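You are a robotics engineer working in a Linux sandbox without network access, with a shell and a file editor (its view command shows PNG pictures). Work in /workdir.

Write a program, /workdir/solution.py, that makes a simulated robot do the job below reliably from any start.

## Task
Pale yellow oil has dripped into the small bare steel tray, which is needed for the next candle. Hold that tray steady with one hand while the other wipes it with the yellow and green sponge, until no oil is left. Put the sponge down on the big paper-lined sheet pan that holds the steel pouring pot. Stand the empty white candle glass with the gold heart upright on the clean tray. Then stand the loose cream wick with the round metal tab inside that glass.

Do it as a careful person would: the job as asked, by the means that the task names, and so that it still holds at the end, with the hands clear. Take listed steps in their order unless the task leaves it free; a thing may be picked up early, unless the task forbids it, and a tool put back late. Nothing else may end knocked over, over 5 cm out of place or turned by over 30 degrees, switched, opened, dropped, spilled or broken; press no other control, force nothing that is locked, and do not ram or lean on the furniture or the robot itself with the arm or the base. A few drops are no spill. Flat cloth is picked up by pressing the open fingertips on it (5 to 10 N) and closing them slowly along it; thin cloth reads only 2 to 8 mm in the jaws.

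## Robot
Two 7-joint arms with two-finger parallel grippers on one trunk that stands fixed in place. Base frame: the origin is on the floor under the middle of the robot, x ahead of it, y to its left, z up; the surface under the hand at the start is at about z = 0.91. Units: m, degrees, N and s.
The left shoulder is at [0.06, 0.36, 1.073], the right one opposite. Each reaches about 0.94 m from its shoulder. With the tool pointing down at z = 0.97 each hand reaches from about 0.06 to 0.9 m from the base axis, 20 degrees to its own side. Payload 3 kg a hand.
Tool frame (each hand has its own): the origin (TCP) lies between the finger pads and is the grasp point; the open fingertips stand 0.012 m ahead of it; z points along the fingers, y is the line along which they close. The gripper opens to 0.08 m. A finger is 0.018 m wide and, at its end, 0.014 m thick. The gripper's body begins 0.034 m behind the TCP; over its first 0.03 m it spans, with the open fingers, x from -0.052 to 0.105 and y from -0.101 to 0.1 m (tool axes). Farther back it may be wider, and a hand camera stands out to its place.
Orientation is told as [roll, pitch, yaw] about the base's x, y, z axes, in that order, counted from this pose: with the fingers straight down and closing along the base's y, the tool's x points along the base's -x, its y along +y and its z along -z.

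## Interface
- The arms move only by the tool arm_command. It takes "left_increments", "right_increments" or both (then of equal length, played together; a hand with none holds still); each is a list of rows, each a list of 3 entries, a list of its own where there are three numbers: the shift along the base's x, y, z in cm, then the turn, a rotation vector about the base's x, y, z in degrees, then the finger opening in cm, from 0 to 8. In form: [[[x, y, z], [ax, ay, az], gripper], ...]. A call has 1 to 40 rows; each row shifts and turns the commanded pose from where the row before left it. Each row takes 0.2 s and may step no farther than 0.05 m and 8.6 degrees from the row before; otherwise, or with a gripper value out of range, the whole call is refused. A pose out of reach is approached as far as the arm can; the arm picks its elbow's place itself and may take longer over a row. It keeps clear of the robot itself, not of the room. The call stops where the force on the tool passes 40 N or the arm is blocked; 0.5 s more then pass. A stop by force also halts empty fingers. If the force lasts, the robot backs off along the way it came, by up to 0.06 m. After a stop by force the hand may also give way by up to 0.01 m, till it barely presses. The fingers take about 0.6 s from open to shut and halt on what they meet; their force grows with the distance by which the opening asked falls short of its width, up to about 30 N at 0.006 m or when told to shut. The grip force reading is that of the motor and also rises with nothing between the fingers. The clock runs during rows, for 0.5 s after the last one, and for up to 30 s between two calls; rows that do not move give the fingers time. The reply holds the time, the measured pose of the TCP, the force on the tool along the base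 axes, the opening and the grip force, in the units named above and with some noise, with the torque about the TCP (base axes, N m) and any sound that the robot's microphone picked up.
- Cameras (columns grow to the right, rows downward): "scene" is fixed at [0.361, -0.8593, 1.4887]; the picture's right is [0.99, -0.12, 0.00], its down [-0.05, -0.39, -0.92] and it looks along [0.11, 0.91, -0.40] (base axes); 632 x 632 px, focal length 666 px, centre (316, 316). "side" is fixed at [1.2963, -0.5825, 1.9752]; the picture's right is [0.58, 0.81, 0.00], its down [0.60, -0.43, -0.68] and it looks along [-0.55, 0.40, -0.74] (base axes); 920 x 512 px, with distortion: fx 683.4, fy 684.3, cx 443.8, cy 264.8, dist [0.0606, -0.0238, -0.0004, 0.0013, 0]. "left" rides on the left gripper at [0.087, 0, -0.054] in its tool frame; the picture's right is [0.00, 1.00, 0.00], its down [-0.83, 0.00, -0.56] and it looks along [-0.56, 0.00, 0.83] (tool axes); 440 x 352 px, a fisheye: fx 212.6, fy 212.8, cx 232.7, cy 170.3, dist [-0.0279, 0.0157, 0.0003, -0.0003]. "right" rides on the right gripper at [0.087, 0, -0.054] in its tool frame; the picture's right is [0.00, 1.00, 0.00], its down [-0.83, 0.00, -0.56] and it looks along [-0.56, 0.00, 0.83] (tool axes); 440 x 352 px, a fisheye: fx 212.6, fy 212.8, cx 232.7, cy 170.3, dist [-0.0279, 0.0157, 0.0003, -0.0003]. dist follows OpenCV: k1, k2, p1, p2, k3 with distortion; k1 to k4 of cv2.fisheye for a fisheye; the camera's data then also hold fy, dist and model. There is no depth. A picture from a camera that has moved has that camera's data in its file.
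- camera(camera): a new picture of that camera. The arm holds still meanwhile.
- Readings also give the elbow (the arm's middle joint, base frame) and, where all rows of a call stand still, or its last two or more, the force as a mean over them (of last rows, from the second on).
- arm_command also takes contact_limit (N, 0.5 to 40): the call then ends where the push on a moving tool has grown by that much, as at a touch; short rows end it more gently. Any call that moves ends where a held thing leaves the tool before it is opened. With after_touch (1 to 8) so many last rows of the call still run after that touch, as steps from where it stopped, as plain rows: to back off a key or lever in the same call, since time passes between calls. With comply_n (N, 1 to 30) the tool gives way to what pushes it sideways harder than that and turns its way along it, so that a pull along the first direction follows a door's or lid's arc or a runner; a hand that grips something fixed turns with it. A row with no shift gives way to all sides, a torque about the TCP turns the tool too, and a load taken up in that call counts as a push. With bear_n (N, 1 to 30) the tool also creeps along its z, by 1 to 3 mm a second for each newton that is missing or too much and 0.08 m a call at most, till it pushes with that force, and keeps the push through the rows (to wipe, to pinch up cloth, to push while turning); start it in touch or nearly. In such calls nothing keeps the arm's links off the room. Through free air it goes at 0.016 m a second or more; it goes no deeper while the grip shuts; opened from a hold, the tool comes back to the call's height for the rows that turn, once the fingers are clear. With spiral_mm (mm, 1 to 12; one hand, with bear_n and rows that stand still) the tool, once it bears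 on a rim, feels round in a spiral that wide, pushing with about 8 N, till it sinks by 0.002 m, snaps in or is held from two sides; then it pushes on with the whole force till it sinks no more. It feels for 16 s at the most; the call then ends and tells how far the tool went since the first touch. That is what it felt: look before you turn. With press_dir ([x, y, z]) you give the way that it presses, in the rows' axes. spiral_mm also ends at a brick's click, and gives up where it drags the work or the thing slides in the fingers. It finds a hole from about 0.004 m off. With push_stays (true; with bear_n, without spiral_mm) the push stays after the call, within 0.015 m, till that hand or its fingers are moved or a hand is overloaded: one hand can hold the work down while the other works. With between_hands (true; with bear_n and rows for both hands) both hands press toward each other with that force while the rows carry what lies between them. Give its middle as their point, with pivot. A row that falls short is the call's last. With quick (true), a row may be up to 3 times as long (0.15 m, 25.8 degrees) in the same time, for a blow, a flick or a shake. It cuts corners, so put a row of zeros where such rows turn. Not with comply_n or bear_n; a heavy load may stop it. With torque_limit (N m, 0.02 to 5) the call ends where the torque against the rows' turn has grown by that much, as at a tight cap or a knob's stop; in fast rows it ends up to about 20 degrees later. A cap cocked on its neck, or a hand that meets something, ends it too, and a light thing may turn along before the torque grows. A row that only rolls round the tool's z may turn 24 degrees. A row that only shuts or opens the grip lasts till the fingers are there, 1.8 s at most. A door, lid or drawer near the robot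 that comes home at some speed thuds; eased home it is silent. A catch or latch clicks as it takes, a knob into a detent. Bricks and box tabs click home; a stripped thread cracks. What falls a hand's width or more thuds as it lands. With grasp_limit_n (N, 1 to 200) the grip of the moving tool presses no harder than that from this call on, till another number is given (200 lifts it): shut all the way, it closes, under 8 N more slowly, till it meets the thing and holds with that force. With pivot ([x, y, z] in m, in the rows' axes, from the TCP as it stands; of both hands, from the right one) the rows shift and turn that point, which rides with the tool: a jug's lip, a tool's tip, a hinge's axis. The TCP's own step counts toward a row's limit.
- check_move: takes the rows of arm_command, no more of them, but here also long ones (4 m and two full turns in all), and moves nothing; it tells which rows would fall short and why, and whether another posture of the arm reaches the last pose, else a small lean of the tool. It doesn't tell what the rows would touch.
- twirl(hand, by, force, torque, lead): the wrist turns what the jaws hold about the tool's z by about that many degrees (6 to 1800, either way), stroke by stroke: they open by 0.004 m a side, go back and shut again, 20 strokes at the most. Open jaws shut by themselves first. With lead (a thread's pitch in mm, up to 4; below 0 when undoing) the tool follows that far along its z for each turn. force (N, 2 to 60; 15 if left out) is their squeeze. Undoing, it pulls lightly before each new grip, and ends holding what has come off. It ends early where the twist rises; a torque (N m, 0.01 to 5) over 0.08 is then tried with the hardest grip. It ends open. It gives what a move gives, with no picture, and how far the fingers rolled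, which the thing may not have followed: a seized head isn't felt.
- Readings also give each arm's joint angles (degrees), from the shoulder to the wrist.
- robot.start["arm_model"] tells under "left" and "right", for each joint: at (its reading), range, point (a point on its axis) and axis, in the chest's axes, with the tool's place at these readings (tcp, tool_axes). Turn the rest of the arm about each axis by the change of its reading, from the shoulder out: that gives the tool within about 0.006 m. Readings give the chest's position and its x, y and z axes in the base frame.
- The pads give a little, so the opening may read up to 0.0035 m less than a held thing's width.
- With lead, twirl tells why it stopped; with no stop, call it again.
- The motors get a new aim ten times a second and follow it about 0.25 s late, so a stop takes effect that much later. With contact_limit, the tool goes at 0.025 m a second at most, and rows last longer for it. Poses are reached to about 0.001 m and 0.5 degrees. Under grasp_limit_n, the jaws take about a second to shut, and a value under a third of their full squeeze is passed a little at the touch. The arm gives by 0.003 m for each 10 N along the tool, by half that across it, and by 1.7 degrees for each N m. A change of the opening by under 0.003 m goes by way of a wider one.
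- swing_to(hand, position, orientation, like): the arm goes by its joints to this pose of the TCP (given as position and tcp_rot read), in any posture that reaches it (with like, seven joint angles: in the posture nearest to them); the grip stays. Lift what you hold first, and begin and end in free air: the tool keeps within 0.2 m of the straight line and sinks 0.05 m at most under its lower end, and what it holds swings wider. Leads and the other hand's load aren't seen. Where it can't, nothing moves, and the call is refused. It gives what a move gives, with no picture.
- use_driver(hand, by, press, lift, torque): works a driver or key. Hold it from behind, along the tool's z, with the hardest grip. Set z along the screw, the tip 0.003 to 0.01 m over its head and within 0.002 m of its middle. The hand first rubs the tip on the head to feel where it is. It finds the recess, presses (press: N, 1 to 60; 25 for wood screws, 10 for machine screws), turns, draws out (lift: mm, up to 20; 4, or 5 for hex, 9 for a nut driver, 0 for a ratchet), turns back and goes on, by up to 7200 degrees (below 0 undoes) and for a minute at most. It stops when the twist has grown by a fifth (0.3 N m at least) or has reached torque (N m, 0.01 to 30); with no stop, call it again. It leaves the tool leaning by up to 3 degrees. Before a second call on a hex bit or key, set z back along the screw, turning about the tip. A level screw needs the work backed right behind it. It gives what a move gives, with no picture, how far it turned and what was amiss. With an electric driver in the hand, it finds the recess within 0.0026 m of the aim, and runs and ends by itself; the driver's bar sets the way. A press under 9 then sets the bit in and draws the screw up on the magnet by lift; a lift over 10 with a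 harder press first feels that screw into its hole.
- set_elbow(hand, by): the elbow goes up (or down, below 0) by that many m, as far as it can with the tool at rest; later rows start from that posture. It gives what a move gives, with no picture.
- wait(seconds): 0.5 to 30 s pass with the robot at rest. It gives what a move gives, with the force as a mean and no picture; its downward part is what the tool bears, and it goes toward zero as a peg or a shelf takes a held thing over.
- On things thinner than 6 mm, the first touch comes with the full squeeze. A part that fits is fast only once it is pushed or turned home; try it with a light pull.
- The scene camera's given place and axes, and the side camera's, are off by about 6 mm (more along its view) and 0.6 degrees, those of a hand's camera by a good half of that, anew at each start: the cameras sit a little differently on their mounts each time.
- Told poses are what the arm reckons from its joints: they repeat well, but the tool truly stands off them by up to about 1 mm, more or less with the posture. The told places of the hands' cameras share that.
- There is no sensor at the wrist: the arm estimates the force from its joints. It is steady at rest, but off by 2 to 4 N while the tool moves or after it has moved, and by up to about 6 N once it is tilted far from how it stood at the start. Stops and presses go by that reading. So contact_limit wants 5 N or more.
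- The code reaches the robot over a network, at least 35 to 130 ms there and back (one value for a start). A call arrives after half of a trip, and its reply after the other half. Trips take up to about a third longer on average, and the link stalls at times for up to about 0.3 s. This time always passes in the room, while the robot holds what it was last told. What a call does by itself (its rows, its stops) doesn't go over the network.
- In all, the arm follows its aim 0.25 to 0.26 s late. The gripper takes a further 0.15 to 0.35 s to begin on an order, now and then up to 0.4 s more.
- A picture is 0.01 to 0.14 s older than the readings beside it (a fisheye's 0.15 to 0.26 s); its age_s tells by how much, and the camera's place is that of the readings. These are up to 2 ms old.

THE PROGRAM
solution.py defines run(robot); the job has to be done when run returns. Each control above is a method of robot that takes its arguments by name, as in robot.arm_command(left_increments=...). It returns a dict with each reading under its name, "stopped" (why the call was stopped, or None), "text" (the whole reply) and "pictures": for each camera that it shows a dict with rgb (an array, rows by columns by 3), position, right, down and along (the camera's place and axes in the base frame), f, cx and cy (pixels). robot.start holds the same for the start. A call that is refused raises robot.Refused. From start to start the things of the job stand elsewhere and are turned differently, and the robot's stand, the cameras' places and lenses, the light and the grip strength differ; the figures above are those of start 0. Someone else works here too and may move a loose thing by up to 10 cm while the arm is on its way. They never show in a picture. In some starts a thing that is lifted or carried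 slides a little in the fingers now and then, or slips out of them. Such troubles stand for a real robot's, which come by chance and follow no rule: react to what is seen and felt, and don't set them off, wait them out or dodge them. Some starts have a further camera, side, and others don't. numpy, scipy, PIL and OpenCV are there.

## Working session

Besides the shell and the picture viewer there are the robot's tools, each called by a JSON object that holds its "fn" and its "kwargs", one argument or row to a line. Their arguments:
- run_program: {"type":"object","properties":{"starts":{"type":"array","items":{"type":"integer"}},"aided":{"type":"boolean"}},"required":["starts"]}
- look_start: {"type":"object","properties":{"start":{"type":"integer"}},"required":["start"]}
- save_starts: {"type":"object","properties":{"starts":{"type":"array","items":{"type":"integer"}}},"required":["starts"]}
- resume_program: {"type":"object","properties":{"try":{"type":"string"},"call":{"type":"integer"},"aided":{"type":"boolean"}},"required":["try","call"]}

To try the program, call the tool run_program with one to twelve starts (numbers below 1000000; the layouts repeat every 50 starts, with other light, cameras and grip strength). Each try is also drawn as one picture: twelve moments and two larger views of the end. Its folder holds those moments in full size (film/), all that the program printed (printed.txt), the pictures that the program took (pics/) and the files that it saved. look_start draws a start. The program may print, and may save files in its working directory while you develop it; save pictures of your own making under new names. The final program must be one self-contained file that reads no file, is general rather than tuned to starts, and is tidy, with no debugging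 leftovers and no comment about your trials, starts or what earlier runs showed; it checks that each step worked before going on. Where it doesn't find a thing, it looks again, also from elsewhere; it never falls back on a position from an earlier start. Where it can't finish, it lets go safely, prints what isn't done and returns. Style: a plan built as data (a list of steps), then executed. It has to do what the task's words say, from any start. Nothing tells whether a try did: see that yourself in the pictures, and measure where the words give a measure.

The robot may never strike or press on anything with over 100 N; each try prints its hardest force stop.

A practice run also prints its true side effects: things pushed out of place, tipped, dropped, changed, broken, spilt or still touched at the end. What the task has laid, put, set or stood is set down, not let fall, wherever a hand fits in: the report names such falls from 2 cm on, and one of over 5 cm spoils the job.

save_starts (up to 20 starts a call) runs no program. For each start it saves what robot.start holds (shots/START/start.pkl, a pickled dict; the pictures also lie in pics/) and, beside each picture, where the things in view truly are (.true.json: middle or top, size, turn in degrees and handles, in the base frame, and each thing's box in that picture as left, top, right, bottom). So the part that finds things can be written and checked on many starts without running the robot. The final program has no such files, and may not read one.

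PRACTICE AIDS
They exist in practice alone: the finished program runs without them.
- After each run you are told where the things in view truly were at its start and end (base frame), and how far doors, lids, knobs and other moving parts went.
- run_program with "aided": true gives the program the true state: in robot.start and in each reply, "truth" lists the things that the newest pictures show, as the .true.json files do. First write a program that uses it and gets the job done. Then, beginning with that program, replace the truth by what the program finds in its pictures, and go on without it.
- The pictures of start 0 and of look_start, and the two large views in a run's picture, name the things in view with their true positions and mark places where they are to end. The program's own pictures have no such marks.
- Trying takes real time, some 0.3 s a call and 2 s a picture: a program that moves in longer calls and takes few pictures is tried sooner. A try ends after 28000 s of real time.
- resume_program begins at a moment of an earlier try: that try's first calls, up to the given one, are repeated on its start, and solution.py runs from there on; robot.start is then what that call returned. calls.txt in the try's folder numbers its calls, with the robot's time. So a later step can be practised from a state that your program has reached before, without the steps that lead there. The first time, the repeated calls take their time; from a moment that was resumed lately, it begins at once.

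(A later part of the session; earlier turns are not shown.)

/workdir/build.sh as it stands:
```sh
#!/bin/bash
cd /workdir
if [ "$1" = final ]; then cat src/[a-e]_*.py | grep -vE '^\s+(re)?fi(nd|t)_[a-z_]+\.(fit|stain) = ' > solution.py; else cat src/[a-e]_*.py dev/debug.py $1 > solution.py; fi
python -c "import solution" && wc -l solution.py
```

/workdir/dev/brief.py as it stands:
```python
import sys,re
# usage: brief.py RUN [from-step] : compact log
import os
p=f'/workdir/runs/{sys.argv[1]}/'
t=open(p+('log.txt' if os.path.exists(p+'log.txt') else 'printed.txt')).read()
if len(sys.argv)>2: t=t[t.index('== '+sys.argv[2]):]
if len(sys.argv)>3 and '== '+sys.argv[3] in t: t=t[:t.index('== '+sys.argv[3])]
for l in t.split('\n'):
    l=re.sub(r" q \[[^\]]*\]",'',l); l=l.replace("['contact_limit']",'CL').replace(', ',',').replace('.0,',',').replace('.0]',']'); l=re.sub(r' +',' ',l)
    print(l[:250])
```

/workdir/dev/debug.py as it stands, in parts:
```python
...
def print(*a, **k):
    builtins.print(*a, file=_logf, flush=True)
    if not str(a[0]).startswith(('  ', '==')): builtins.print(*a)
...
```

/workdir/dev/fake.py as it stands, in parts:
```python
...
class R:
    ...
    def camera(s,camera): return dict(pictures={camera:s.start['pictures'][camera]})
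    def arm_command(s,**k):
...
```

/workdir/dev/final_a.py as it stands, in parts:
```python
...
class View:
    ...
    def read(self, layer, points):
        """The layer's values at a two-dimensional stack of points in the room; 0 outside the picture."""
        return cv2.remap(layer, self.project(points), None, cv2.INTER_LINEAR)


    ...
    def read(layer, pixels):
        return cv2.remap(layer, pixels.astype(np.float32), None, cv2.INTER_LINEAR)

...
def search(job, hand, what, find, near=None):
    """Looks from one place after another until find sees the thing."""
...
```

```bash
cd /workdir; ./build.sh; cat dev/debug.py; cat dev/mkresume.py; cat dev/x_fault.py
```

```text
1485 solution.py


# ---- development logging
import pickle, traceback, builtins
_logf = open('log.txt', 'w')
def print(*a, **k):
    builtins.print(*a, file=_logf, flush=True)
    if not str(a[0]).startswith(('  ', '==')): builtins.print(*a)
LOG = dict(step='', looks=[], job=None, n=0)
def _r(v, k=3): return np.round(np.asarray(v, float), k).tolist()
def _truth(T):
    out = []
    for t in T or []:
        if 'centre' in t and t['name'] in ('sponge', 'drip tray', 'tabbed wick', 'candle glass'):
            out.append('%s%s y%s t%s' % (t['name'].split()[-1][:2], t['centre'], t.get('yaw', t.get('top_z')), t.get('tilt', '')))
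    return ' '.join(out)
_play0 = Arms._play
def _play(self, tracks, rest, **o):
    try:
        return _play0(self, tracks, rest, **o)
    finally:
        L = self.readings
        for h, tr in tracks.items():
            if len(tr) > 1 or len(tracks) == 1:
                print('   %6.1f %s n%d' % (L['time_s'], h[0], len(tr) - 1), L[h + '_position'], _r(self.pose(h).angles, 0), 'e%.1f' % (1000 * length(self.pose(h).position - tr[-1].position)),
                      'F', L[h + '_wrist_force'], 'w', L[h + '_grip_width'], L[h + '_finger_force'], 'q', [int(q) for q in L[h + '_joint angles']], list(o)[:1] or '', (L['stopped'] or '').replace('the force on the tool changed by as much as was asked','touch').replace("; the commanded pose now lies on the row's line",''),
                      [l for l in L['text'].split('\n') if 'sound' in l] or '')
Arms._play = _play
_view0 = Arms.view
def _view(self, hand, picture):
    v = _view0(self, hand, picture); v.n = len(LOG['looks'])
    p = {k: x for k, x in picture.items() if k != 'rgb'}; p['png'] = cv2.imencode('.png', picture['rgb'])[1]
    j = LOG['job']
    LOG['looks'].append(dict(hand=hand, pic=p, step=LOG['step'], load=dict(self.load), white=self.white, opening=dict(self.opening),
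        readings={k: x for k, x in self.readings.items() if k not in ('pictures', 'arm_model')},
        job={k: (tuple(x) if isinstance(x, Frame) else x) for k, x in vars(j).items() if k in ('pan', 'tray', 'sponge', 'glass', 'wick', 'held_wick')}))
    return v
Arms.view = _view
def _show(x):
    if isinstance(x, Frame) and LOG['step'][:4] in ('hand', 'hang', 'stan'): return 'z%s' % _r(x.axes[:, 2], 3)
    if isinstance(x, Frame): return 'tab%s z%s x%s mid%s' % (_r(x.position, 4), _r(x.axes[:, 2], 2), _r(x.axes[:, 0], 2), _r(x.position + x.axes @ [0.004, 0, 0.0755], 4))
    if isinstance(x, tuple): return ' '.join(str(_show(y)) for y in x)
    if isinstance(x, np.ndarray): return _r(x, 4) if x.ndim == 1 else '%d pts %s' % (len(x), _r(x.mean(0)) if len(x) else '')
    return x if x is None else round(x, 3)
def _logged(name, fitter):
    f = globals()[name]
    def g(views, *a, **k):
        out = f(views, *a, **k); globals()[name].__dict__.update(f.__dict__)
        fit = getattr(globals().get(fitter), 'fit', '')
        print('  >', name, [v.n for v in views], _show(out), 'fit', _r(fit, 2) if not isinstance(fit, str) else '', (' T' + str([(t['centre'], t['tilt']) for t in LOG['looks'][-1]['readings'].get('truth') or [] if t['name'] == 'tabbed wick'])) if name == 'refit_wick' else '')
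        return out
    globals()[name] = g
for _n, _f in (('find_sponge', 'find_pattern'), ('find_tray', 'find_pattern'), ('find_pan', 'find_pattern'), ('find_oil', ''), ('find_glass', 'find_glass'), ('find_lying_wick', 'find_lying_wick'), ('refit_wick', 'refit_wick'), ('find_wick_in_glass', 'find_wick_in_glass')):
    _logged(_n, _f)
def _step(f):
    def g(job):
        LOG['step'] = f.__name__; print('== %s t=%.1f' % (f.__name__, job.arms.readings['time_s']), _truth(job.arms.readings.get('truth'))); return f(job)
    return g
PLAN = [s._replace(steps=[_step(f) for f in s.steps]) for s in PLAN]
ENDING = ENDING._replace(steps=[_step(f) for f in ENDING.steps])
_init0 = Job.__init__
def _init(self, robot): _init0(self, robot); LOG['job'] = self
Job.__init__ = _init
_run0 = run
def run(robot):
    try: _run0(robot)
    except Exception: print(traceback.format_exc())
    finally:
        print('END t', LOG['job'].arms.readings['time_s']); pickle.dump(LOG['looks'], open('looks.pkl', 'wb'))
"""mkresume.py RUN LOOK BODYFILE : builds solution.py that starts from the state at that look; prints the call number."""
from lib import *
import subprocess
run,k,body=sys.argv[1],int(sys.argv[2]),sys.argv[3]
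l=looks(run)[k]
def lit(x):
    if x is None: return 'None'
    if isinstance(x,tuple): return 'Frame(%s, %s)'%(lit(x[0]),lit(x[1]))
    return 'np.array(%r)'%np.asarray(x).tolist()
src='''
def resumed(robot):
    robot.start['pictures'] = {h: robot.camera(camera=h)['pictures'][h] for h in HANDS}
    job = Job(robot)
    job.arms.white = {%s}
    job.arms.load, job.arms.opening = %r, %r
%s
    return job
'''%(', '.join('%r: %s'%(h,lit(w)) for h,w in l['white'].items()),l['load'],l['opening'],'\n'.join('    job.%s = %s'%(n,lit(x)) for n,x in l['job'].items()))
open('/tmp/extra.py','w').write(src+open(body).read()+'\n_run0 = lambda robot: body(resumed(robot))\n')
subprocess.run(['/workdir/build.sh','/tmp/extra.py'])
t=l['readings']['time_s']
print([c for c in open(f'/workdir/runs/{run}/calls.txt').read().split('\n') if f' {t:.1f} s' in c], l['step'])

# ---- test harness: opens the jaws on purpose in the middle of a carry, to try the recovery
FAULTS = {'hold_tray': 'sponge', 'hand_wick_over': 'wick', 'hang_wick_over_glass': 'wick'}
_send0 = Arms._send
def _send(self, tracks, **o):
    thing = FAULTS.get(LOG['step'])
    for h, tr in tracks.items():
        if thing and self.load[h] == thing and length(tr[-1].position - tr[0].position) > 0.05 and not o:
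            del FAULTS[LOG['step']]
            rng = np.random.default_rng(int(1e6 * self.robot.start['right_position'][0] + 1e4 * self.robot.start['left_position'][2]) + len(FAULTS))
            moving = [k for k in range(1, len(tr)) if length(tr[k].position - tr[k - 1].position) > 1e-4]
            k = int(rng.choice(moving[:-1]))
            _send0(self, {g: t[:k + 1] for g, t in tracks.items()})
            print('fault: %s let go in %s at' % (thing, LOG['step']), self.readings[h + '_position'])
            self.robot.arm_command(**{h + '_increments': [[[0, 0, 0], [0, 0, 0], 8 if thing == 'sponge' else 1.6]] * 3})
            return _send0(self, {g: [t[k]] * 4 for g, t in tracks.items()})
    return _send0(self, tracks, **o)
Arms._send = _send
```

{"fn": "run_program", "kwargs": {
  "starts": [34,30],
  "aided": true
}}

```text
start 34: the program ran to its end; ended at 154 s after 100 calls; force stops 0; side effects: none; picture: runs/042_start34/film.png
truly, at the start (base frame, m): sponge middle [0.407, -0.13, 0.926]; drip tray middle [0.483, 0.137, 0.915], turned 111.0 degrees; front sheet pan top [0.785, -0.074, 0.912], turned -91.0 degrees; candle glass middle [0.766, -0.009, 0.956], turned -91.0 degrees; drip tray top [0.48, 0.136, 0.912], turned 111.0 degrees; tabbed wick middle [0.799, -0.077, 0.918], turned -91.0 degrees; kitchen scale tare button middle [0.644, 0.465, 0.929], slid to -0.0 (shut 0.0, open 0.002); curled label strip middle [0.682, 0.031, 0.927], turned -91.0 degrees; stirring stick middle [0.788, -0.193, 0.914], turned -2.0 degrees; kitchen scale middle [0.73, 0.52, 0.919], turned -90.0 degrees; stirring stick middle [0.79, -0.244, 0.914], turned -3.0 degrees; sheet pan middle [0.785, -0.074, 0.923], turned -91.0 degrees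; parchment liner middle [0.793, -0.074, 0.914], its own corners [[0.64, 0.137, 0.913], [0.635, -0.281, 0.913], [0.939, -0.263, 0.932], [0.943, 0.111, 0.93]], 100% lying open; candle glass middle [0.768, 0.093, 0.956], turned -91.0 degrees; beaker middle [0.884, -0.186, 0.947], turned 95.0 degrees; beaker middle [0.888, -0.243, 0.947], turned 95.0 degrees
truly, at the end (base frame, m): sponge middle [0.701, -0.146, 0.929]; drip tray middle [0.483, 0.137, 0.915], turned 111.0 degrees; front sheet pan top [0.785, -0.074, 0.912], turned -91.0 degrees; candle glass middle [0.484, 0.137, 0.957], turned -78.0 degrees; drip tray top [0.48, 0.136, 0.912], turned 111.0 degrees; tabbed wick middle [0.487, 0.138, 1.005], turned 59.0 degrees; kitchen scale tare button middle [0.644, 0.465, 0.929], slid to -0.0 (shut 0.0, open 0.002); fig candle middle [0.68, -0.61, 0.954], turned -90.0 degrees; tool drawer middle [0.537, -0.48, 0.829], slid to 0.0 (shut 0.0, open 0.3); probe thermometer middle [0.65, 0.76, 0.917], turned -90.0 degrees
truly, parts that move: kitchen scale tare button slides from 0 (shut) to 2 (open) mm: -0 at the start, -0 to -0 on the way, -0 at the end; label drawer slides from 0 (shut) to 300 (open) mm: 0 at the start, 0 to 0 on the way, 0 at the end; tool drawer slides from 0 (shut) to 300 (open) mm: 0 at the start, 0 to 0 on the way, 0 at the end; thermometer key slides from 0 (shut) to 2 (open) mm: -0 at the start, -0 to -0 on the way, -0 at the end
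Done.
END t 154.4

start 30: the program ran to its end; ended at 164 s after 106 calls; force stops 0; side effects: none; picture: runs/042_start30/film.png
truly, at the start (base frame, m): sponge middle [0.488, -0.162, 0.926]; drip tray middle [0.533, 0.122, 0.915], turned -8.0 degrees; front sheet pan top [0.835, -0.074, 0.912], turned -91.0 degrees; candle glass middle [0.816, -0.009, 0.956], turned -91.0 degrees; drip tray top [0.533, 0.125, 0.912], turned -8.0 degrees; tabbed wick middle [0.849, -0.077, 0.918], turned -91.0 degrees
truly, at the end (base frame, m): sponge middle [0.733, -0.153, 0.929]; drip tray middle [0.534, 0.122, 0.915], turned -8.0 degrees; front sheet pan top [0.835, -0.074, 0.912], turned -91.0 degrees; candle glass middle [0.53, 0.124, 0.957], turned -73.0 degrees; drip tray top [0.535, 0.124, 0.912], turned -8.0 degrees; tabbed wick middle [0.533, 0.134, 1.005], turned 67.0 degrees; kitchen scale tare button middle [0.694, 0.465, 0.929], slid to -0.0 (shut 0.0, open 0.002); tool drawer middle [0.587, -0.48, 0.829], slid to 0.0 (shut 0.0, open 0.3)
truly, parts that move: label drawer slides from 0 (shut) to 300 (open) mm: 0 at the start, 0 to 0 on the way, 0 at the end; tool drawer slides from 0 (shut) to 300 (open) mm: 0 at the start, 0 to 0 on the way, 0 at the end; kitchen scale tare button slides from 0 (shut) to 2 (open) mm: -0 at the start, -0 to -0 on the way, -0 at the end; thermometer key slides from 0 (shut) to 2 (open) mm: -0 at the start, -0 to -0 on the way, -0 at the end
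Done.
END t 164.1
```

```bash
cd /workdir; sed -n 25,50p runs/041_start34/calls.txt; ls runs/041_start34/film; python dev/brief.py 042_start34 put_sponge_on_pan check_glass_on_tray | cut -c1-230; python dev/brief.py 042_start30 survey wipe_tray | cut -c1-230
```

```text
25 45.2 s arm_command
26 45.3 s camera
27 46.7 s arm_command
28 46.8 s camera
29 51.2 s arm_command
30 51.2 s camera
31 52.7 s arm_command
32 54.8 s arm_command
33 56.0 s arm_command
34 57.6 s arm_command
35 58.4 s arm_command
36 60.6 s arm_command
37 60.6 s camera
38 65.3 s arm_command
39 65.4 s camera
40 66.7 s arm_command
41 69.2 s arm_command
42 70.8 s arm_command
43 72.0 s arm_command
44 73.7 s arm_command
45 76.6 s arm_command
46 79.0 s arm_command
47 79.1 s camera
48 82.4 s arm_command
49 82.5 s camera
50 86.2 s arm_command
00_0s.png
01_19s.png
02_31s.png
03_51s.png
04_71s.png
05_90s.png
06_101s.png
07_123s.png
08_150s.png
09_176s.png
10_200s.png
11_228s.png
== put_sponge_on_pan t=44.4 sp[0.481,0.424,1.027] y1.045 t tr[0.483,0.137,0.915] y111.0 t0 gl[0.766,-0.009,0.956] y-91.0 t0 wi[0.799,-0.077,0.918] y-91.0 t93 gl[0.768,0.093,0.956] y-91.0 t0
 48.9 l n16 [0.6974,-0.1451,1.0593] [-1,-18,-0] e1.0 F [0.3,-1.1,-1.8] w 0.0414 6.1 
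 48.9 r n16 [0.3794,-0.5013,1.2192] [45,-0,0] e1.6 F [1,0.4,-0.6] w 0.04 0.0 
 50.5 l n3 [0.6977,-0.1452,0.9654] [-0,-18,-0] e0.5 F [0,-1.6,-0.8] w 0.0414 5.5 
 50.5 r n1 [0.3803,-0.4996,1.22] [45,-0,0] e0.5 F [0.2,0.2,-0.3] w 0.04 0.1 
 52.6 l n8 [0.6982,-0.1459,0.9379] [-0,-18,-0] e3.0 F [-0.7,0.6,2.6] w 0.0422 6.5 CL 
 53.9 l n0 [0.6979,-0.1456,0.9367] [-1,-18,0] e1.3 F [-0.5,0,2.6] w 0.0503 5.5 
 55.5 l n0 [0.6979,-0.1455,0.9349] [-0,-18,0] e1.8 F [0,-0.5,-0.8] w 0.0581 3.0 
 56.3 l n0 [0.6979,-0.1454,0.9349] [-0,-18,0] e0.1 F [0,-0.5,-0.7] w 0.0744 0.0 
 58.4 l n7 [0.6979,-0.1454,1.0396] [-0,-18,0] e0.5 F [-0.1,-0.8,-0.2] w 0.0744 0.0 
== check_sponge_on_pan t=58.4 sp[0.701,-0.146,0.929] y0.945 t tr[0.483,0.137,0.915] y111.0 t0 gl[0.766,-0.009,0.956] y-91.0 t0 wi[0.799,-0.077,0.918] y-91.0 t93 gl[0.768,0.093,0.956] y-91.0 t0
 > find_sponge [10] [0.6983,-0.1454,-0.0989] fit 0.91 
== take_glass t=58.4 sp[0.701,-0.146,0.929] y0.945 t tr[0.483,0.137,0.915] y111.0 t0 gl[0.766,-0.009,0.956] y-91.0 t0 wi[0.799,-0.077,0.918] y-91.0 t93 gl[0.768,0.093,0.956] y-91.0 t0
 63.2 r n16 [0.786,-0.0419,1.0741] [26,-22,-0] e1.3 F [-1.2,0,-0.5] w 0.0344 0.0 
 63.2 l n19 [0.3805,0.5009,1.2196] [-45,0,-0] e1.1 F [0.4,-0.4,-1.8] w 0.0744 0.1 
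 > find_glass [11] [0.7691,-0.0057] fit [0.86,-0.17] 
 64.8 r n2 [0.7863,-0.0401,1.0211] [27,-22,0] e0.5 F [-1.1,-0.6,0.8] w 0.0344 0.0 
 67.3 r n10 [0.7867,-0.0397,0.9856] [27,-22,-0] e0.9 F [-0.7,0.8,-0.9] w 0.0344 0.2 CL 
 68.9 r n0 [0.7867,-0.0399,0.9855] [27,-22,0] e0.2 F [0.1,1,0.4] w 0.0044 22.0 
 70.1 r n3 [0.7864,-0.0393,1.0254] [27,-22,-0] e1.7 F [-0.6,-0.4,-3.3] w 0.0044 21.8 
== stand_glass_on_tray t=70.1 sp[0.701,-0.146,0.929] y0.945 t tr[0.483,0.137,0.915] y111.0 t0 gl[0.772,-0.006,0.996] y-101.0 t1 wi[0.799,-0.078,0.918] y-91.0 t93 gl[0.768,0.093,0.956] y-91.0 t0
 71.7 r n5 [0.6957,-0.0395,1.0263] [27,-22,-0] e1.2 F [-0.6,-0.1,-3.4] w 0.0044 22.3 
 74.8 r n12 [0.5103,0.1115,1.027] [50,-22,0] e0.5 F [-0.5,1.1,-3.1] w 0.0044 22.1 
 76.6 l n5 [0.4609,0.4559,1.1604] [-80,-12,0] e0.5 F [0.1,-0.8,-0.4] w 0.0744 0.1 
 > find_tray [12] [0.4843,0.1456,110.9928] fit 0.75 
 77.8 r n2 [0.5089,0.1114,1.0072] [50,-22,0] e0.9 F [-0.5,-0.5,-2.2] w 0.0044 22.3 
 80.0 r n8 [0.51,0.1121,0.9875] [50,-22,0] e10.5 F [-0.1,0.3,-2.5] w 0.0044 21.9 CL stopped in row 8 (right hand): touch,as far along as the tool got 
 81.4 r n0 [0.5101,0.1121,0.9876] [50,-22,0] e0.1 F [0,-0.5,-0.4] w 0.0089 0.1 
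 82.6 r n0 [0.5101,0.1121,0.9875] [50,-22,0] e0.1 F [-0.1,-0.1,-0.2] w 0.0337 0.1 
 84.6 r n6 [0.5096,0.1114,1.0951] [50,-22,-0] e0.3 F [-0.5,-0.4,0.1] w 0.0337 0.1 

== survey t=0.0 sp[0.488,-0.162,0.926] y0.942 t tr[0.533,0.122,0.915] y-8.0 t0 gl[0.816,-0.009,0.956] y-91.0 t0 wi[0.849,-0.077,0.918] y-91.0 t93
 > find_pan [0,1] [0.8303,-0.076,89.5875] fit 0.59 
 > find_tray [0,1] [0.5306,0.1217,171.6134] fit 0.75 
 3.1 l n4 [0.4903,0.1814,1.1606] [-15,0,-0] e0.7 F [0.4,-1.1,0.7] w 0.0799 0.0 
 3.1 r n8 [0.7602,-0.118,1.1309] [10,-0,0] e1.0 F [0.2,0,-0.2] w 0.0799 0.1 
 > find_glass [3] [0.8179,-0.0115] fit [0.91,-0.19] 
 > find_lying_wick [3] tab[0.7719,-0.0762,0.9215] z[1,-0.03,-0.05] x[-0.04,-0.99,-0.16] mid[0.8471,-0.0825,0.917] fit [0.77,0.77,0.77,0.48,0.48,0.41] 
 > find_sponge [2,3,0,1] [0.4821,-0.1582,139.9073] fit 0.74 
 > find_tray [2] [0.528,0.128,171.8024] fit 0.86 
 > find_oil [2,0,1] 262 pts [-0.036,0.012] 1.0 fit 
== take_sponge t=3.1 sp[0.488,-0.162,0.926] y0.942 t tr[0.533,0.122,0.915] y-8.0 t0 gl[0.816,-0.009,0.956] y-91.0 t0 wi[0.849,-0.077,0.918] y-91.0 t93 gl[0.818,0.093,0.956] y-91.0 t0
 8.4 r n16 [0.4821,-0.158,1.0359] [140,-18,-0] e1.1 F [1.7,1,0.8] w 0.0799 0.1 
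 8.4 l n9 [0.3798,0.5001,1.2194] [-45,0,0] e0.6 F [0.9,-0.7,0.5] w 0.0799 0.1 
 > find_sponge [4] [0.4922,-0.1624,139.7657] fit 0.89 
 9.5 r n2 [0.4921,-0.1625,0.9641] [140,-18,0] e1.1 F [0.7,1.6,1.5] w 0.0799 0.1 
 11.4 r n7 [0.4922,-0.1625,0.9359] [140,-18,0] e1.1 F [-0.1,0.4,1.8] w 0.0799 0.1 CL 
 14.6 r n0 [0.4926,-0.1626,0.9363] [140,-18,0] e0.6 F [-0.2,1.2,2.7] w 0.0379 7.8 
 16.3 r n3 [0.492,-0.1619,0.9861] [140,-18,-0] e1.1 F [0.1,1,1.3] w 0.0386 6.4 
== hold_tray t=16.3 sp[0.49,-0.159,0.973] y0.992 t tr[0.533,0.122,0.915] y-8.0 t0 gl[0.816,-0.009,0.956] y-91.0 t0 wi[0.849,-0.077,0.918] y-91.0 t93 gl[0.818,0.093,0.956] y-91.0 t0
 19.8 l n11 [0.5016,0.132,1.0969] [-8,-18,-0] e0.7 F [-0.2,-0.9,-0.3] w 0.0401 0.1 
 19.8 r n5 [0.4805,-0.1623,1.04] [172,-18,0] e0.6 F [0.4,0.9,-0.7] w 0.0389 6.8 
 21.7 l n3 [0.4533,0.1386,1.0179] [-8,-18,0] e1.1 F [0.3,-0.5,0.1] w 0.0401 0.0 
 21.7 r n1 [0.4798,-0.1622,1.04] [172,-18,-0] e0.3 F [0.8,0.8,-0.3] w 0.0439 5.1 
 > find_tray [5,6] [0.5284,0.1246,172.1927] fit 0.84 
 > find_tray [6] [0.5281,0.1246,172.2769] fit 0.82 
 > find_oil [5,6] 262 pts [-0.027,0.001] 1.0 fit 
 23.7 l n2 [0.4525,0.1347,0.9449] [-8,-18,-0] e0.7 F [0.2,-0.1,-0.2] w 0.0401 0.0 
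 23.7 r n1 [0.4796,-0.1654,1.0396] [172,-18,-0] e0.6 F [1.2,0.6,0.4] w 0.0386 6.9 
 25.6 l n7 [0.4531,0.1349,0.9285] [-8,-18,-0] e8.5 F [-0.4,-1.1,0.8] w 0.0401 0.0 CL stopped in row 7 (left hand): touch,as far along as the tool got 
 30.6 l n0 [0.453,0.1346,0.9284] [-8,-18,0] e0.3 F [-2.2,1.4,11.9] w 0.0401 0.1 ['bear_n'] 
```

```bash
cd /workdir; cat > solution.py <<'E'
def run(robot):
    s = robot.start
    print(s.get('text'))
    r = robot.camera(camera='right')
    print([(t['name'], t.get('centre'), t.get('yaw'), t.get('tilt')) for t in r.get('truth') or [] if 'glass' in t['name'] or 'label' in t['name']])
    robot.camera(camera='scene'); robot.camera(camera='side')
E
```

```text
(no output)
```

{"fn": "resume_program", "kwargs": {
  "try": "041_start34",
  "call": 44,
  "aided": true
}}

```text
start 34: the program ran to its end; ended at 74 s after 3 calls; force stops 0; side effects: white glass a is still touched; picture: runs/043_start34/film.png
truly, at the start (base frame, m): sponge middle [0.407, -0.13, 0.926]; drip tray middle [0.483, 0.137, 0.915], turned 111.0 degrees; front sheet pan top [0.785, -0.074, 0.912], turned -91.0 degrees; candle glass middle [0.766, -0.009, 0.956], turned -91.0 degrees; drip tray top [0.48, 0.136, 0.912], turned 111.0 degrees; tabbed wick middle [0.799, -0.077, 0.918], turned -91.0 degrees; kitchen scale tare button middle [0.644, 0.465, 0.929], slid to -0.0 (shut 0.0, open 0.002); curled label strip middle [0.682, 0.031, 0.927], turned -91.0 degrees; stirring stick middle [0.788, -0.193, 0.914], turned -2.0 degrees; kitchen scale middle [0.73, 0.52, 0.919], turned -90.0 degrees; stirring stick middle [0.79, -0.244, 0.914], turned -3.0 degrees; sheet pan middle [0.785, -0.074, 0.923], turned -91.0 degrees; parchment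 liner middle [0.793, -0.074, 0.914], its own corners [[0.64, 0.137, 0.913], [0.635, -0.281, 0.913], [0.939, -0.263, 0.932], [0.943, 0.111, 0.93]], 100% lying open; candle glass middle [0.768, 0.093, 0.956], turned -91.0 degrees; beaker middle [0.884, -0.186, 0.947], turned 95.0 degrees; beaker middle [0.888, -0.243, 0.947], turned 95.0 degrees
truly, at the end (base frame, m): sponge middle [0.701, -0.145, 0.929]; drip tray middle [0.483, 0.137, 0.915], turned 111.0 degrees; front sheet pan top [0.785, -0.074, 0.912], turned -91.0 degrees; candle glass middle [0.691, -0.009, 0.973], turned -105.0 degrees; drip tray top [0.48, 0.136, 0.912], turned 111.0 degrees; tabbed wick middle [0.799, -0.078, 0.918], turned -91.0 degrees; sheet pan middle [0.785, -0.074, 0.923], turned -91.0 degrees; curled label strip middle [0.663, 0.066, 0.927], turned -92.0 degrees; parchment liner middle [0.793, -0.074, 0.914], its own corners [[0.641, 0.137, 0.913], [0.635, -0.281, 0.913], [0.939, -0.263, 0.932], [0.943, 0.111, 0.931]], 100% lying open; candle glass middle [0.768, 0.093, 0.956], turned -91.0 degrees; pouring pot middle [0.869, 0.03, 0.972], turned 89.0 degrees; stirring stick middle [0.787, -0.193, 0.914], turned -2.0 degrees; stirring stick middle [0.79, -0.244, 0.914], turned -3.0 degrees; beaker middle [0.884, -0.186, 0.947], turned 95.0 degrees; beaker middle [0.888, -0.243, 0.947], turned 95.0 degrees; kitchen scale tare button middle [0.644, 0.465, 0.929], slid to -0.0 (shut 0.0, open 0.002)
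truly, parts that move: kitchen scale tare button slides from 0 (shut) to 2 (open) mm: -0 at the start, -0 to -0 on the way, -0 at the end; thermometer key slides from 0 (shut) to 2 (open) mm: -0 at the start, -0 to -0 on the way, -0 at the end
time_s: 73.7
left_position: [0.3793, 0.5005, 1.2208]
left_tcp_rot: [0.0, -0.3, -45.0]
left_wrist_force: [-0.4, 0.4, -2.4]
left_moment: [-0.08, 0.0, 0.1]
left_grip_width: 0.0744
left_finger_force: 0.1
left_joint angles: [19.3, -45.4, -29.0, 131.0, -20.0, 90.4, -47.1]
left_elbow: [-0.091, 0.455, 1.3461]
right_position: [0.6971, -0.0403, 1.026]
right_tcp_rot: [-0.1, -21.9, 26.8]
right_wrist_force: [-1.5, -0.2, -3.3]
right_moment: [0.02, -0.08, -0.18]
right_grip_width: 0.0041
right_finger_force: 21.5
right_joint angles: [24.2, 21.4, 2.7, 103.5, -1.8, 33.2, 1.1]
right_elbow: [0.2332, -0.2781, 1.3369]
right joints allow a turn about the tool's z of: [150.0, -240.0]
chest position: [-0.0001, 0.0001, 1.0731]
chest axes: [[1.0, 0.0, 0.0], [0.0, 1.0, 0.0], [0.0, 0.0, 1.0]]
[('candle glass', [0.691, -0.009, 0.973], -105.0, 11), ('curled label strip', [0.663, 0.066, 0.927], -92.0, 0), ('candle glass', [0.768, 0.093, 0.956], -91.0, 0)]
```

{"fn": "resume_program", "kwargs": {
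  "try": "041_start34",
  "call": 45,
  "aided": true
}}

```text
start 34: the program ran to its end; ended at 77 s after 3 calls; force stops 0; side effects: white glass a tipped; labels a was pushed out of place; picture: runs/044_start34/film.png
truly, at the start (base frame, m): sponge middle [0.407, -0.13, 0.926]; drip tray middle [0.483, 0.137, 0.915], turned 111.0 degrees; front sheet pan top [0.785, -0.074, 0.912], turned -91.0 degrees; candle glass middle [0.766, -0.009, 0.956], turned -91.0 degrees; drip tray top [0.48, 0.136, 0.912], turned 111.0 degrees; tabbed wick middle [0.799, -0.077, 0.918], turned -91.0 degrees; kitchen scale tare button middle [0.644, 0.465, 0.929], slid to -0.0 (shut 0.0, open 0.002); curled label strip middle [0.682, 0.031, 0.927], turned -91.0 degrees; stirring stick middle [0.788, -0.193, 0.914], turned -2.0 degrees; kitchen scale middle [0.73, 0.52, 0.919], turned -90.0 degrees; stirring stick middle [0.79, -0.244, 0.914], turned -3.0 degrees; sheet pan middle [0.785, -0.074, 0.923], turned -91.0 degrees; parchment liner middle [0.793, -0.074, 0.914], its own corners [[0.64, 0.137, 0.913], [0.635, -0.281, 0.913], [0.939, -0.263, 0.932], [0.943, 0.111, 0.93]], 100% lying open; candle glass middle [0.768, 0.093, 0.956], turned -91.0 degrees; beaker middle [0.884, -0.186, 0.947], turned 95.0 degrees; beaker middle [0.888, -0.243, 0.947], turned 95.0 degrees
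truly, at the end (base frame, m): sponge middle [0.701, -0.145, 0.929]; drip tray middle [0.483, 0.137, 0.915], turned 111.0 degrees; front sheet pan top [0.785, -0.074, 0.912], turned -91.0 degrees; candle glass middle [0.691, 0.028, 0.953], turned -24.0 degrees; drip tray top [0.48, 0.136, 0.912], turned 111.0 degrees; tabbed wick middle [0.799, -0.078, 0.918], turned -91.0 degrees; curled label strip middle [0.728, 0.169, 0.927], turned -106.0 degrees; candle glass middle [0.778, 0.092, 0.956], turned -90.0 degrees; label drawer middle [0.537, 0.28, 0.829], slid to 0.0 (shut 0.0, open 0.3); sheet pan middle [0.785, -0.074, 0.923], turned -91.0 degrees; parchment liner middle [0.793, -0.074, 0.914], its own corners [[0.641, 0.137, 0.913], [0.635, -0.281, 0.913], [0.938, -0.263, 0.932], [0.943, 0.111, 0.931]], 99% lying open; pouring pot middle [0.869, 0.03, 0.972], turned 89.0 degrees; stirring stick middle [0.787, -0.193, 0.914], turned -2.0 degrees; kitchen scale tare button middle [0.644, 0.465, 0.929], slid to -0.0 (shut 0.0, open 0.002); stirring stick middle [0.79, -0.244, 0.914], turned -3.0 degrees; beaker middle [0.883, -0.186, 0.947], turned 95.0 degrees
truly, parts that move: kitchen scale tare button slides from 0 (shut) to 2 (open) mm: -0 at the start, -0 to -0 on the way, -0 at the end; label drawer slides from 0 (shut) to 300 (open) mm: 0 at the start, 0 to 0 on the way, 0 at the end
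time_s: 76.6
left_position: [0.379, 0.5006, 1.2207]
left_tcp_rot: [0.0, -0.2, -45.0]
left_wrist_force: [0.8, -0.7, -1.5]
left_moment: [0.11, 0.11, 0.15]
left_grip_width: 0.0744
left_finger_force: 0.1
left_joint angles: [19.3, -45.4, -28.9, 131.0, -20.0, 90.4, -47.1]
left_elbow: [-0.091, 0.455, 1.3461]
right_position: [0.5478, 0.0815, 1.0275]
right_tcp_rot: [0.1, -22.3, 44.8]
right_wrist_force: [-1.4, -0.2, -1.1]
right_moment: [0.42, -0.15, -0.21]
right_grip_width: 0.0
right_finger_force: 15.4
right_joint angles: [31.1, 12.6, 11.2, 116.7, -2.3, 28.7, -1.5]
right_elbow: [0.1782, -0.2701, 1.3639]
right joints allow a turn about the tool's z of: [130.0, -240.0]
chest position: [-0.0004, 0.0003, 1.0731]
chest axes: [[1.0, 0.0, 0.0003], [0.0, 1.0, -0.0002], [-0.0003, 0.0002, 1.0]]
stopped in row 12 (right hand): the held thing left the tool; the commanded pose is now the measured one
[('candle glass', [0.688, 0.031, 0.953], -22.0, 89), ('curled label strip', [0.728, 0.169, 0.927], -106.0, 5), ('candle glass', [0.778, 0.092, 0.956], -90.0, 0), ('label drawer', [0.537, 0.28, 0.829], None, None)]
```

```bash
cd /workdir; python - <<'E'
import glob,re
for f in sorted(glob.glob('runs/*/log.txt')):
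    L=open(f).read().split('\n'); step=''; out=[]
    for l in L:
        m=re.match(r'== (\w+) t=([\d.]+)(.*)',l)
        if m:
            step=m[1]
            if step in('hold_tray','wipe_tray','put_sponge_on_pan'):
                s=re.search(r'sp\[[^\]]*, ?([\d.]+)\]',m[3]); 
                if s: out.append('%s:sp%s'%(step[:4],s[1]))
            if step=='stand_glass_on_tray':
                s=re.search(r'gl\[[^\]]*, ?([\d.]+)\] y\S+ t(\d+)',m[3])
                if s: out.append('gl%s/%s'%(s[1],s[2]))
            if step=='hand_wick_over':
                s=re.search(r'wi\[[^\]]*, ?([\d.]+)\] y\S+ t(\d+)',m[3])
                if s: out.append('wi%s/%s'%(s[1],s[2]))
        elif 'touch' in l and step in('stand_glass_on_tray','put_sponge_on_pan'):
            s=re.search(r'\[[^\]]*, ?([\d.]+)\]',l); out.append('%s_touch%s'%(step[:3],s[1]))
        if 'left the tool' in l: out.append('LEFT@'+step)
    print(f.split('/')[1],' '.join(out))
E
```

```text
017_start9 wi1.128/20 wi1.128/24 wi1.13/1 wi1.128/21
018_start9 
019_start9 
020_start1 hold:sp0.972 wipe:sp1.027 put_:sp1.027 put_touch0.9394 gl0.996/2 sta_touch0.9869 wi0.967/93
020_start10 hold:sp0.973 wipe:sp1.027 put_:sp1.027 put_touch0.9395 gl0.997/1 sta_touch0.9865 wi0.967/93
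020_start11 hold:sp0.972 wipe:sp1.026 put_:sp1.027 gl0.996/1 sta_touch0.987 wi0.968/93
020_start12 hold:sp0.973 wipe:sp1.026 put_:sp1.027 put_touch0.9419 gl0.998/1 sta_touch0.9867 wi0.965/93
020_start13 hold:sp0.972 wipe:sp1.026 put_:sp1.026 put_touch0.9396 gl0.998/1 sta_touch0.9873 wi0.966/93
020_start14 hold:sp0.972 wipe:sp1.026 put_:sp1.026 put_touch0.9415 gl0.998/1 sta_touch0.9863 wi0.966/93
020_start15 hold:sp0.973 wipe:sp1.026 put_:sp1.026 put_touch0.9407 gl0.998/1 sta_touch0.9869 wi0.966/93
020_start16 hold:sp0.973 wipe:sp1.027 put_:sp1.027 gl0.998/1 sta_touch0.9865 wi0.967/93
021_start17 put_touch0.94 sta_touch0.9853
021_start18 put_touch0.9397 sta_touch0.988
021_start19 put_touch0.9408 sta_touch0.9866
021_start20 
021_start21 sta_touch0.9863
021_start22 put_touch0.9391 sta_touch0.9854
021_start23 sta_touch0.986
021_start24 
021_start25 put_touch0.9409 sta_touch0.9866
021_start26 put_touch0.9407 sta_touch0.9865
021_start27 put_touch0.9391 sta_touch0.9864
021_start28 put_touch0.9398 sta_touch0.9872
022_start19 
025_start19 
026_start19 
027_start19 
028_start14 
029_start22 
030_start19 
031_start19 sta_touch0.9914
031_start20 put_touch0.9405 sta_touch0.9856
031_start24 put_touch0.9406 sta_touch0.9864
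031_start27 sta_touch0.9864
035_start0 hold:sp0.973 wipe:sp1.026 put_:sp1.027 put_touch0.9401 gl0.997/2 sta_touch0.989 wi0.967/93
035_start2 hold:sp0.972 wipe:sp1.027 put_:sp1.026 put_touch0.9396 gl0.997/1 sta_touch0.9873 wi0.969/93
035_start3 hold:sp0.974 wipe:sp1.027 put_:sp1.027 put_touch0.94 gl0.996/1 sta_touch0.9873 wi0.968/93
035_start7 hold:sp0.973 wipe:sp1.027 put_:sp1.026 gl0.996/1 sta_touch0.9873 wi0.967/93 wi1.105/50
035_start70 hold:sp0.973 wipe:sp1.027 put_:sp1.027 put_touch0.9415 gl0.997/1 sta_touch0.987 wi0.968/93 wi1.13/1
035_start74 hold:sp0.972 wipe:sp1.026 put_:sp1.027 put_touch0.9394 gl0.997/2 sta_touch0.9875 wi0.968/92
038_start20 put_touch0.9402 sta_touch0.986
038_start24 put_touch0.94 sta_touch0.9859
038_start29 put_touch0.9395 sta_touch0.9866
038_start5 sta_touch0.9868
038_start58 sta_touch0.9861
038_start7 put_touch0.94 sta_touch0.987
039_start51 hold:sp0.972 wipe:sp1.027 put_:sp1.026 put_:sp0.926 put_touch0.9401 gl0.998/1 gl0.999/1 sta_touch0.9859 wi0.969/93 wi0.971/89
039_start54 hold:sp0.973 wipe:sp1.026 put_:sp1.027 put_:sp0.926 gl0.998/1 gl0.984/6 sta_touch1.0032 wi0.968/93
039_start61 hold:sp0.974 wipe:sp1.027 put_:sp1.027 put_:sp0.926 put_touch0.9403 gl0.999/1 gl0.984/5 sta_touch1.0042 wi0.967/93
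040_start54 hold:sp0.972 hold:sp0.971 wipe:sp1.026 put_:sp1.025 put_touch0.9401 gl0.997/1 sta_touch0.9867 wi0.967/93
040_start61 hold:sp0.973 hold:sp0.972 wipe:sp1.026 put_:sp1.027 put_touch0.9382 gl0.995/2 sta_touch0.9879 wi0.967/93 wi0.969/90
040_start62 LEFT@take_sponge hold:sp0.973 hold:sp0.972 wipe:sp1.026 put_:sp1.026 put_touch0.9403 gl0.998/1 sta_touch0.9858 wi0.97/90 wi0.968/92 wi0.977/89
040_start66 hold:sp0.973 hold:sp0.985 wipe:sp1.037 put_:sp1.039 gl0.984/1 sta_touch0.9995 wi0.967/93 wi0.965/93 wi0.969/91
042_start30 hold:sp0.973 wipe:sp1.027 put_:sp1.028 put_touch0.938 gl0.998/1 sta_touch0.9861 wi0.968/93
042_start34 hold:sp0.973 wipe:sp1.026 put_:sp1.027 gl0.996/1 sta_touch0.9875 wi0.969/93
```

{"fn": "resume_program", "kwargs": {
  "try": "041_start34",
  "call": 43,
  "aided": true
}}

```text
start 34: the program ran to its end; ended at 72 s after 3 calls; force stops 0; side effects: white glass a is still touched; picture: runs/045_start34/film.png
truly, at the start (base frame, m): sponge middle [0.407, -0.13, 0.926]; drip tray middle [0.483, 0.137, 0.915], turned 111.0 degrees; front sheet pan top [0.785, -0.074, 0.912], turned -91.0 degrees; candle glass middle [0.766, -0.009, 0.956], turned -91.0 degrees; drip tray top [0.48, 0.136, 0.912], turned 111.0 degrees; tabbed wick middle [0.799, -0.077, 0.918], turned -91.0 degrees; kitchen scale tare button middle [0.644, 0.465, 0.929], slid to -0.0 (shut 0.0, open 0.002); curled label strip middle [0.682, 0.031, 0.927], turned -91.0 degrees; stirring stick middle [0.788, -0.193, 0.914], turned -2.0 degrees; kitchen scale middle [0.73, 0.52, 0.919], turned -90.0 degrees; stirring stick middle [0.79, -0.244, 0.914], turned -3.0 degrees; sheet pan middle [0.785, -0.074, 0.923], turned -91.0 degrees; parchment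 liner middle [0.793, -0.074, 0.914], its own corners [[0.64, 0.137, 0.913], [0.635, -0.281, 0.913], [0.939, -0.263, 0.932], [0.943, 0.111, 0.93]], 100% lying open; candle glass middle [0.768, 0.093, 0.956], turned -91.0 degrees; beaker middle [0.884, -0.186, 0.947], turned 95.0 degrees; beaker middle [0.888, -0.243, 0.947], turned 95.0 degrees
truly, at the end (base frame, m): sponge middle [0.701, -0.145, 0.929]; drip tray middle [0.483, 0.137, 0.915], turned 111.0 degrees; front sheet pan top [0.785, -0.074, 0.912], turned -91.0 degrees; candle glass middle [0.781, -0.011, 0.973], turned -105.0 degrees; drip tray top [0.48, 0.136, 0.912], turned 111.0 degrees; tabbed wick middle [0.799, -0.078, 0.918], turned -91.0 degrees; sheet pan middle [0.785, -0.074, 0.923], turned -91.0 degrees; parchment liner middle [0.793, -0.074, 0.914], its own corners [[0.641, 0.137, 0.913], [0.635, -0.281, 0.913], [0.939, -0.263, 0.932], [0.943, 0.111, 0.931]], 100% lying open; pouring pot middle [0.869, 0.03, 0.972], turned 89.0 degrees; curled label strip middle [0.682, 0.031, 0.927], turned -91.0 degrees; candle glass middle [0.768, 0.093, 0.956], turned -91.0 degrees; stirring stick middle [0.787, -0.193, 0.914], turned -2.0 degrees; beaker middle [0.884, -0.186, 0.947], turned 95.0 degrees; stirring stick middle [0.79, -0.244, 0.914], turned -3.0 degrees; beaker middle [0.888, -0.243, 0.947], turned 95.0 degrees; bottle cap middle [1.124, -0.013, 1.073], turned -89.0 degrees
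truly, parts that move: kitchen scale tare button slides from 0 (shut) to 2 (open) mm: -0 at the start, -0 to -0 on the way, -0 at the end; thermometer key slides from 0 (shut) to 2 (open) mm: -0 at the start, -0 to -0 on the way, -0 at the end
time_s: 72.0
left_position: [0.3791, 0.5007, 1.2208]
left_tcp_rot: [0.0, -0.3, -45.0]
left_wrist_force: [-0.3, 0.3, -1.7]
left_moment: [-0.02, -0.01, 0.19]
left_grip_width: 0.0744
left_finger_force: 0.1
left_joint angles: [19.3, -45.4, -29.0, 131.0, -20.0, 90.4, -47.1]
left_elbow: [-0.091, 0.455, 1.3461]
right_position: [0.7874, -0.0422, 1.0274]
right_tcp_rot: [-0.1, -22.0, 26.7]
right_wrist_force: [0.9, -2.9, -2.6]
right_moment: [-0.03, -0.15, -0.12]
right_grip_width: 0.0059
right_finger_force: 13.6
right_joint angles: [21.6, 36.2, 2.4, 79.6, -0.4, 42.3, -3.1]
right_elbow: [0.2942, -0.2631, 1.2789]
right joints allow a turn about the tool's z of: [140.0, -230.0]
chest position: [0.0, 0.0001, 1.0731]
chest axes: [[1.0, 0.0, 0.0], [0.0, 1.0, 0.0], [0.0, 0.0, 1.0]]
[('candle glass', [0.773, -0.003, 0.982], -105.0, 5), ('curled label strip', [0.682, 0.031, 0.927], -91.0, 0), ('candle glass', [0.768, 0.093, 0.956], -91.0, 0)]
```

```bash
cd /workdir; cat > solution.py <<'E'
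def run(robot):
    s = robot.start
    def show(r):
        print(r['time_s'], [(h, r[h+'_position'], r[h+'_grip_width'], r[h+'_finger_force']) for h in ('left','right')], r['stopped'])
    show(s)
    for k in range(3):
        r = robot.camera(camera='right'); show(r)
        print([(t['name'], t.get('centre'), t.get('yaw'), t.get('tilt')) for t in r.get('truth') or [] if 'sponge' in t['name']])
    for k in range(6):
        show(robot.arm_command(right_increments=[[[0,0,0],[0,0,0],4.0]]*2))
E
```

```text
(no output)
```

{"fn": "resume_program", "kwargs": {
  "try": "041_start30",
  "call": 15,
  "aided": true
}}

```text
start 30: the program crashed; ended at 22 s after 1 calls; force stops 0; side effects: sponge is still touched; picture: runs/046_start30/film.png
truly, at the start (base frame, m): sponge middle [0.488, -0.162, 0.926]; drip tray middle [0.533, 0.122, 0.915], turned -8.0 degrees; front sheet pan top [0.835, -0.074, 0.912], turned -91.0 degrees; candle glass middle [0.816, -0.009, 0.956], turned -91.0 degrees; drip tray top [0.533, 0.125, 0.912], turned -8.0 degrees; tabbed wick middle [0.849, -0.077, 0.918], turned -91.0 degrees
truly, at the end (base frame, m): sponge middle [0.48, -0.163, 1.025]; drip tray middle [0.533, 0.122, 0.915], turned -8.0 degrees; front sheet pan top [0.835, -0.074, 0.912], turned -91.0 degrees; candle glass middle [0.816, -0.009, 0.956], turned -91.0 degrees; drip tray top [0.533, 0.125, 0.912], turned -8.0 degrees; tabbed wick middle [0.849, -0.077, 0.918], turned -91.0 degrees; label drawer middle [0.587, 0.28, 0.829], slid to 0.0 (shut 0.0, open 0.3); curled label strip middle [0.732, 0.031, 0.927], turned -91.0 degrees; candle glass middle [0.818, 0.093, 0.956], turned -91.0 degrees; stirring stick middle [0.838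, -0.193, 0.914], turned -2.0 degrees; sheet pan middle [0.835, -0.074, 0.923], turned -91.0 degrees; stirring stick middle [0.84, -0.244, 0.914], turned -3.0 degrees; parchment liner middle [0.843, -0.074, 0.914], its own corners [[0.69, 0.137, 0.913], [0.685, -0.281, 0.913], [0.989, -0.263, 0.932], [0.993, 0.111, 0.93]], 100% lying open; tool drawer middle [0.587, -0.48, 0.829], slid to 0.0 (shut 0.0, open 0.3); kitchen scale tare button middle [0.694, 0.465, 0.929], slid to -0.0 (shut 0.0, open 0.002)
truly, parts that move: label drawer slides from 0 (shut) to 300 (open) mm: 0 at the start, 0 to 0 on the way, 0 at the end; tool drawer slides from 0 (shut) to 300 (open) mm: 0 at the start, 0 to 0 on the way, 0 at the end; kitchen scale tare button slides from 0 (shut) to 2 (open) mm: -0 at the start, -0 to -0 on the way, -0 at the end
22.4 [('left', [0.4547, 0.1369, 1.0124], 0.0401, 0.0), ('right', [0.4816, -0.1638, 1.0386], 0.0382, 6.5)] stopped in row 2 (right hand): the held thing left the tool; the commanded pose is now the measured one
Traceback (most recent call last):
  File "solution.py", line 7, in run
    r = robot.camera(camera='right'); show(r)
                                      ~~~~^^^
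  File "solution.py", line 4, in show
    print(r['time_s'], [(h, r[h+'_position'], r[h+'_grip_width'], r[h+'_finger_force']) for h in ('left','right')], r['stopped'])
          ~^^^^^^^^^^
KeyError: 'time_s'
```

```bash
cd /workdir; cat > solution.py <<'E'
def run(robot):
    s = robot.start
    def show(r):
        print(r['time_s'], [(h, r[h+'_position'], r[h+'_grip_width'], r[h+'_finger_force']) for h in ('left','right')], r['stopped'])
        print([(t['name'], t.get('centre'), t.get('yaw'), t.get('tilt')) for t in r.get('truth') or [] if 'sponge' in t['name']])
    show(s)
    r = robot.camera(camera='right')
    print([(t['name'], t.get('centre'), t.get('yaw'), t.get('tilt')) for t in r.get('truth') or [] if 'sponge' in t['name']])
    for k in range(3):
        show(robot.arm_command(right_increments=[[[0,0,0],[0,0,0],4.0]]*2))
    for k in range(3):
        show(robot.arm_command(right_increments=[[[0,0,0.3],[0,0,0],4.0]]*4))
    for k in range(3):
        show(robot.arm_command(right_increments=[[[0,0,0.3],[0,0,0],3.6]]*4))
E
```

```text
(no output)
```

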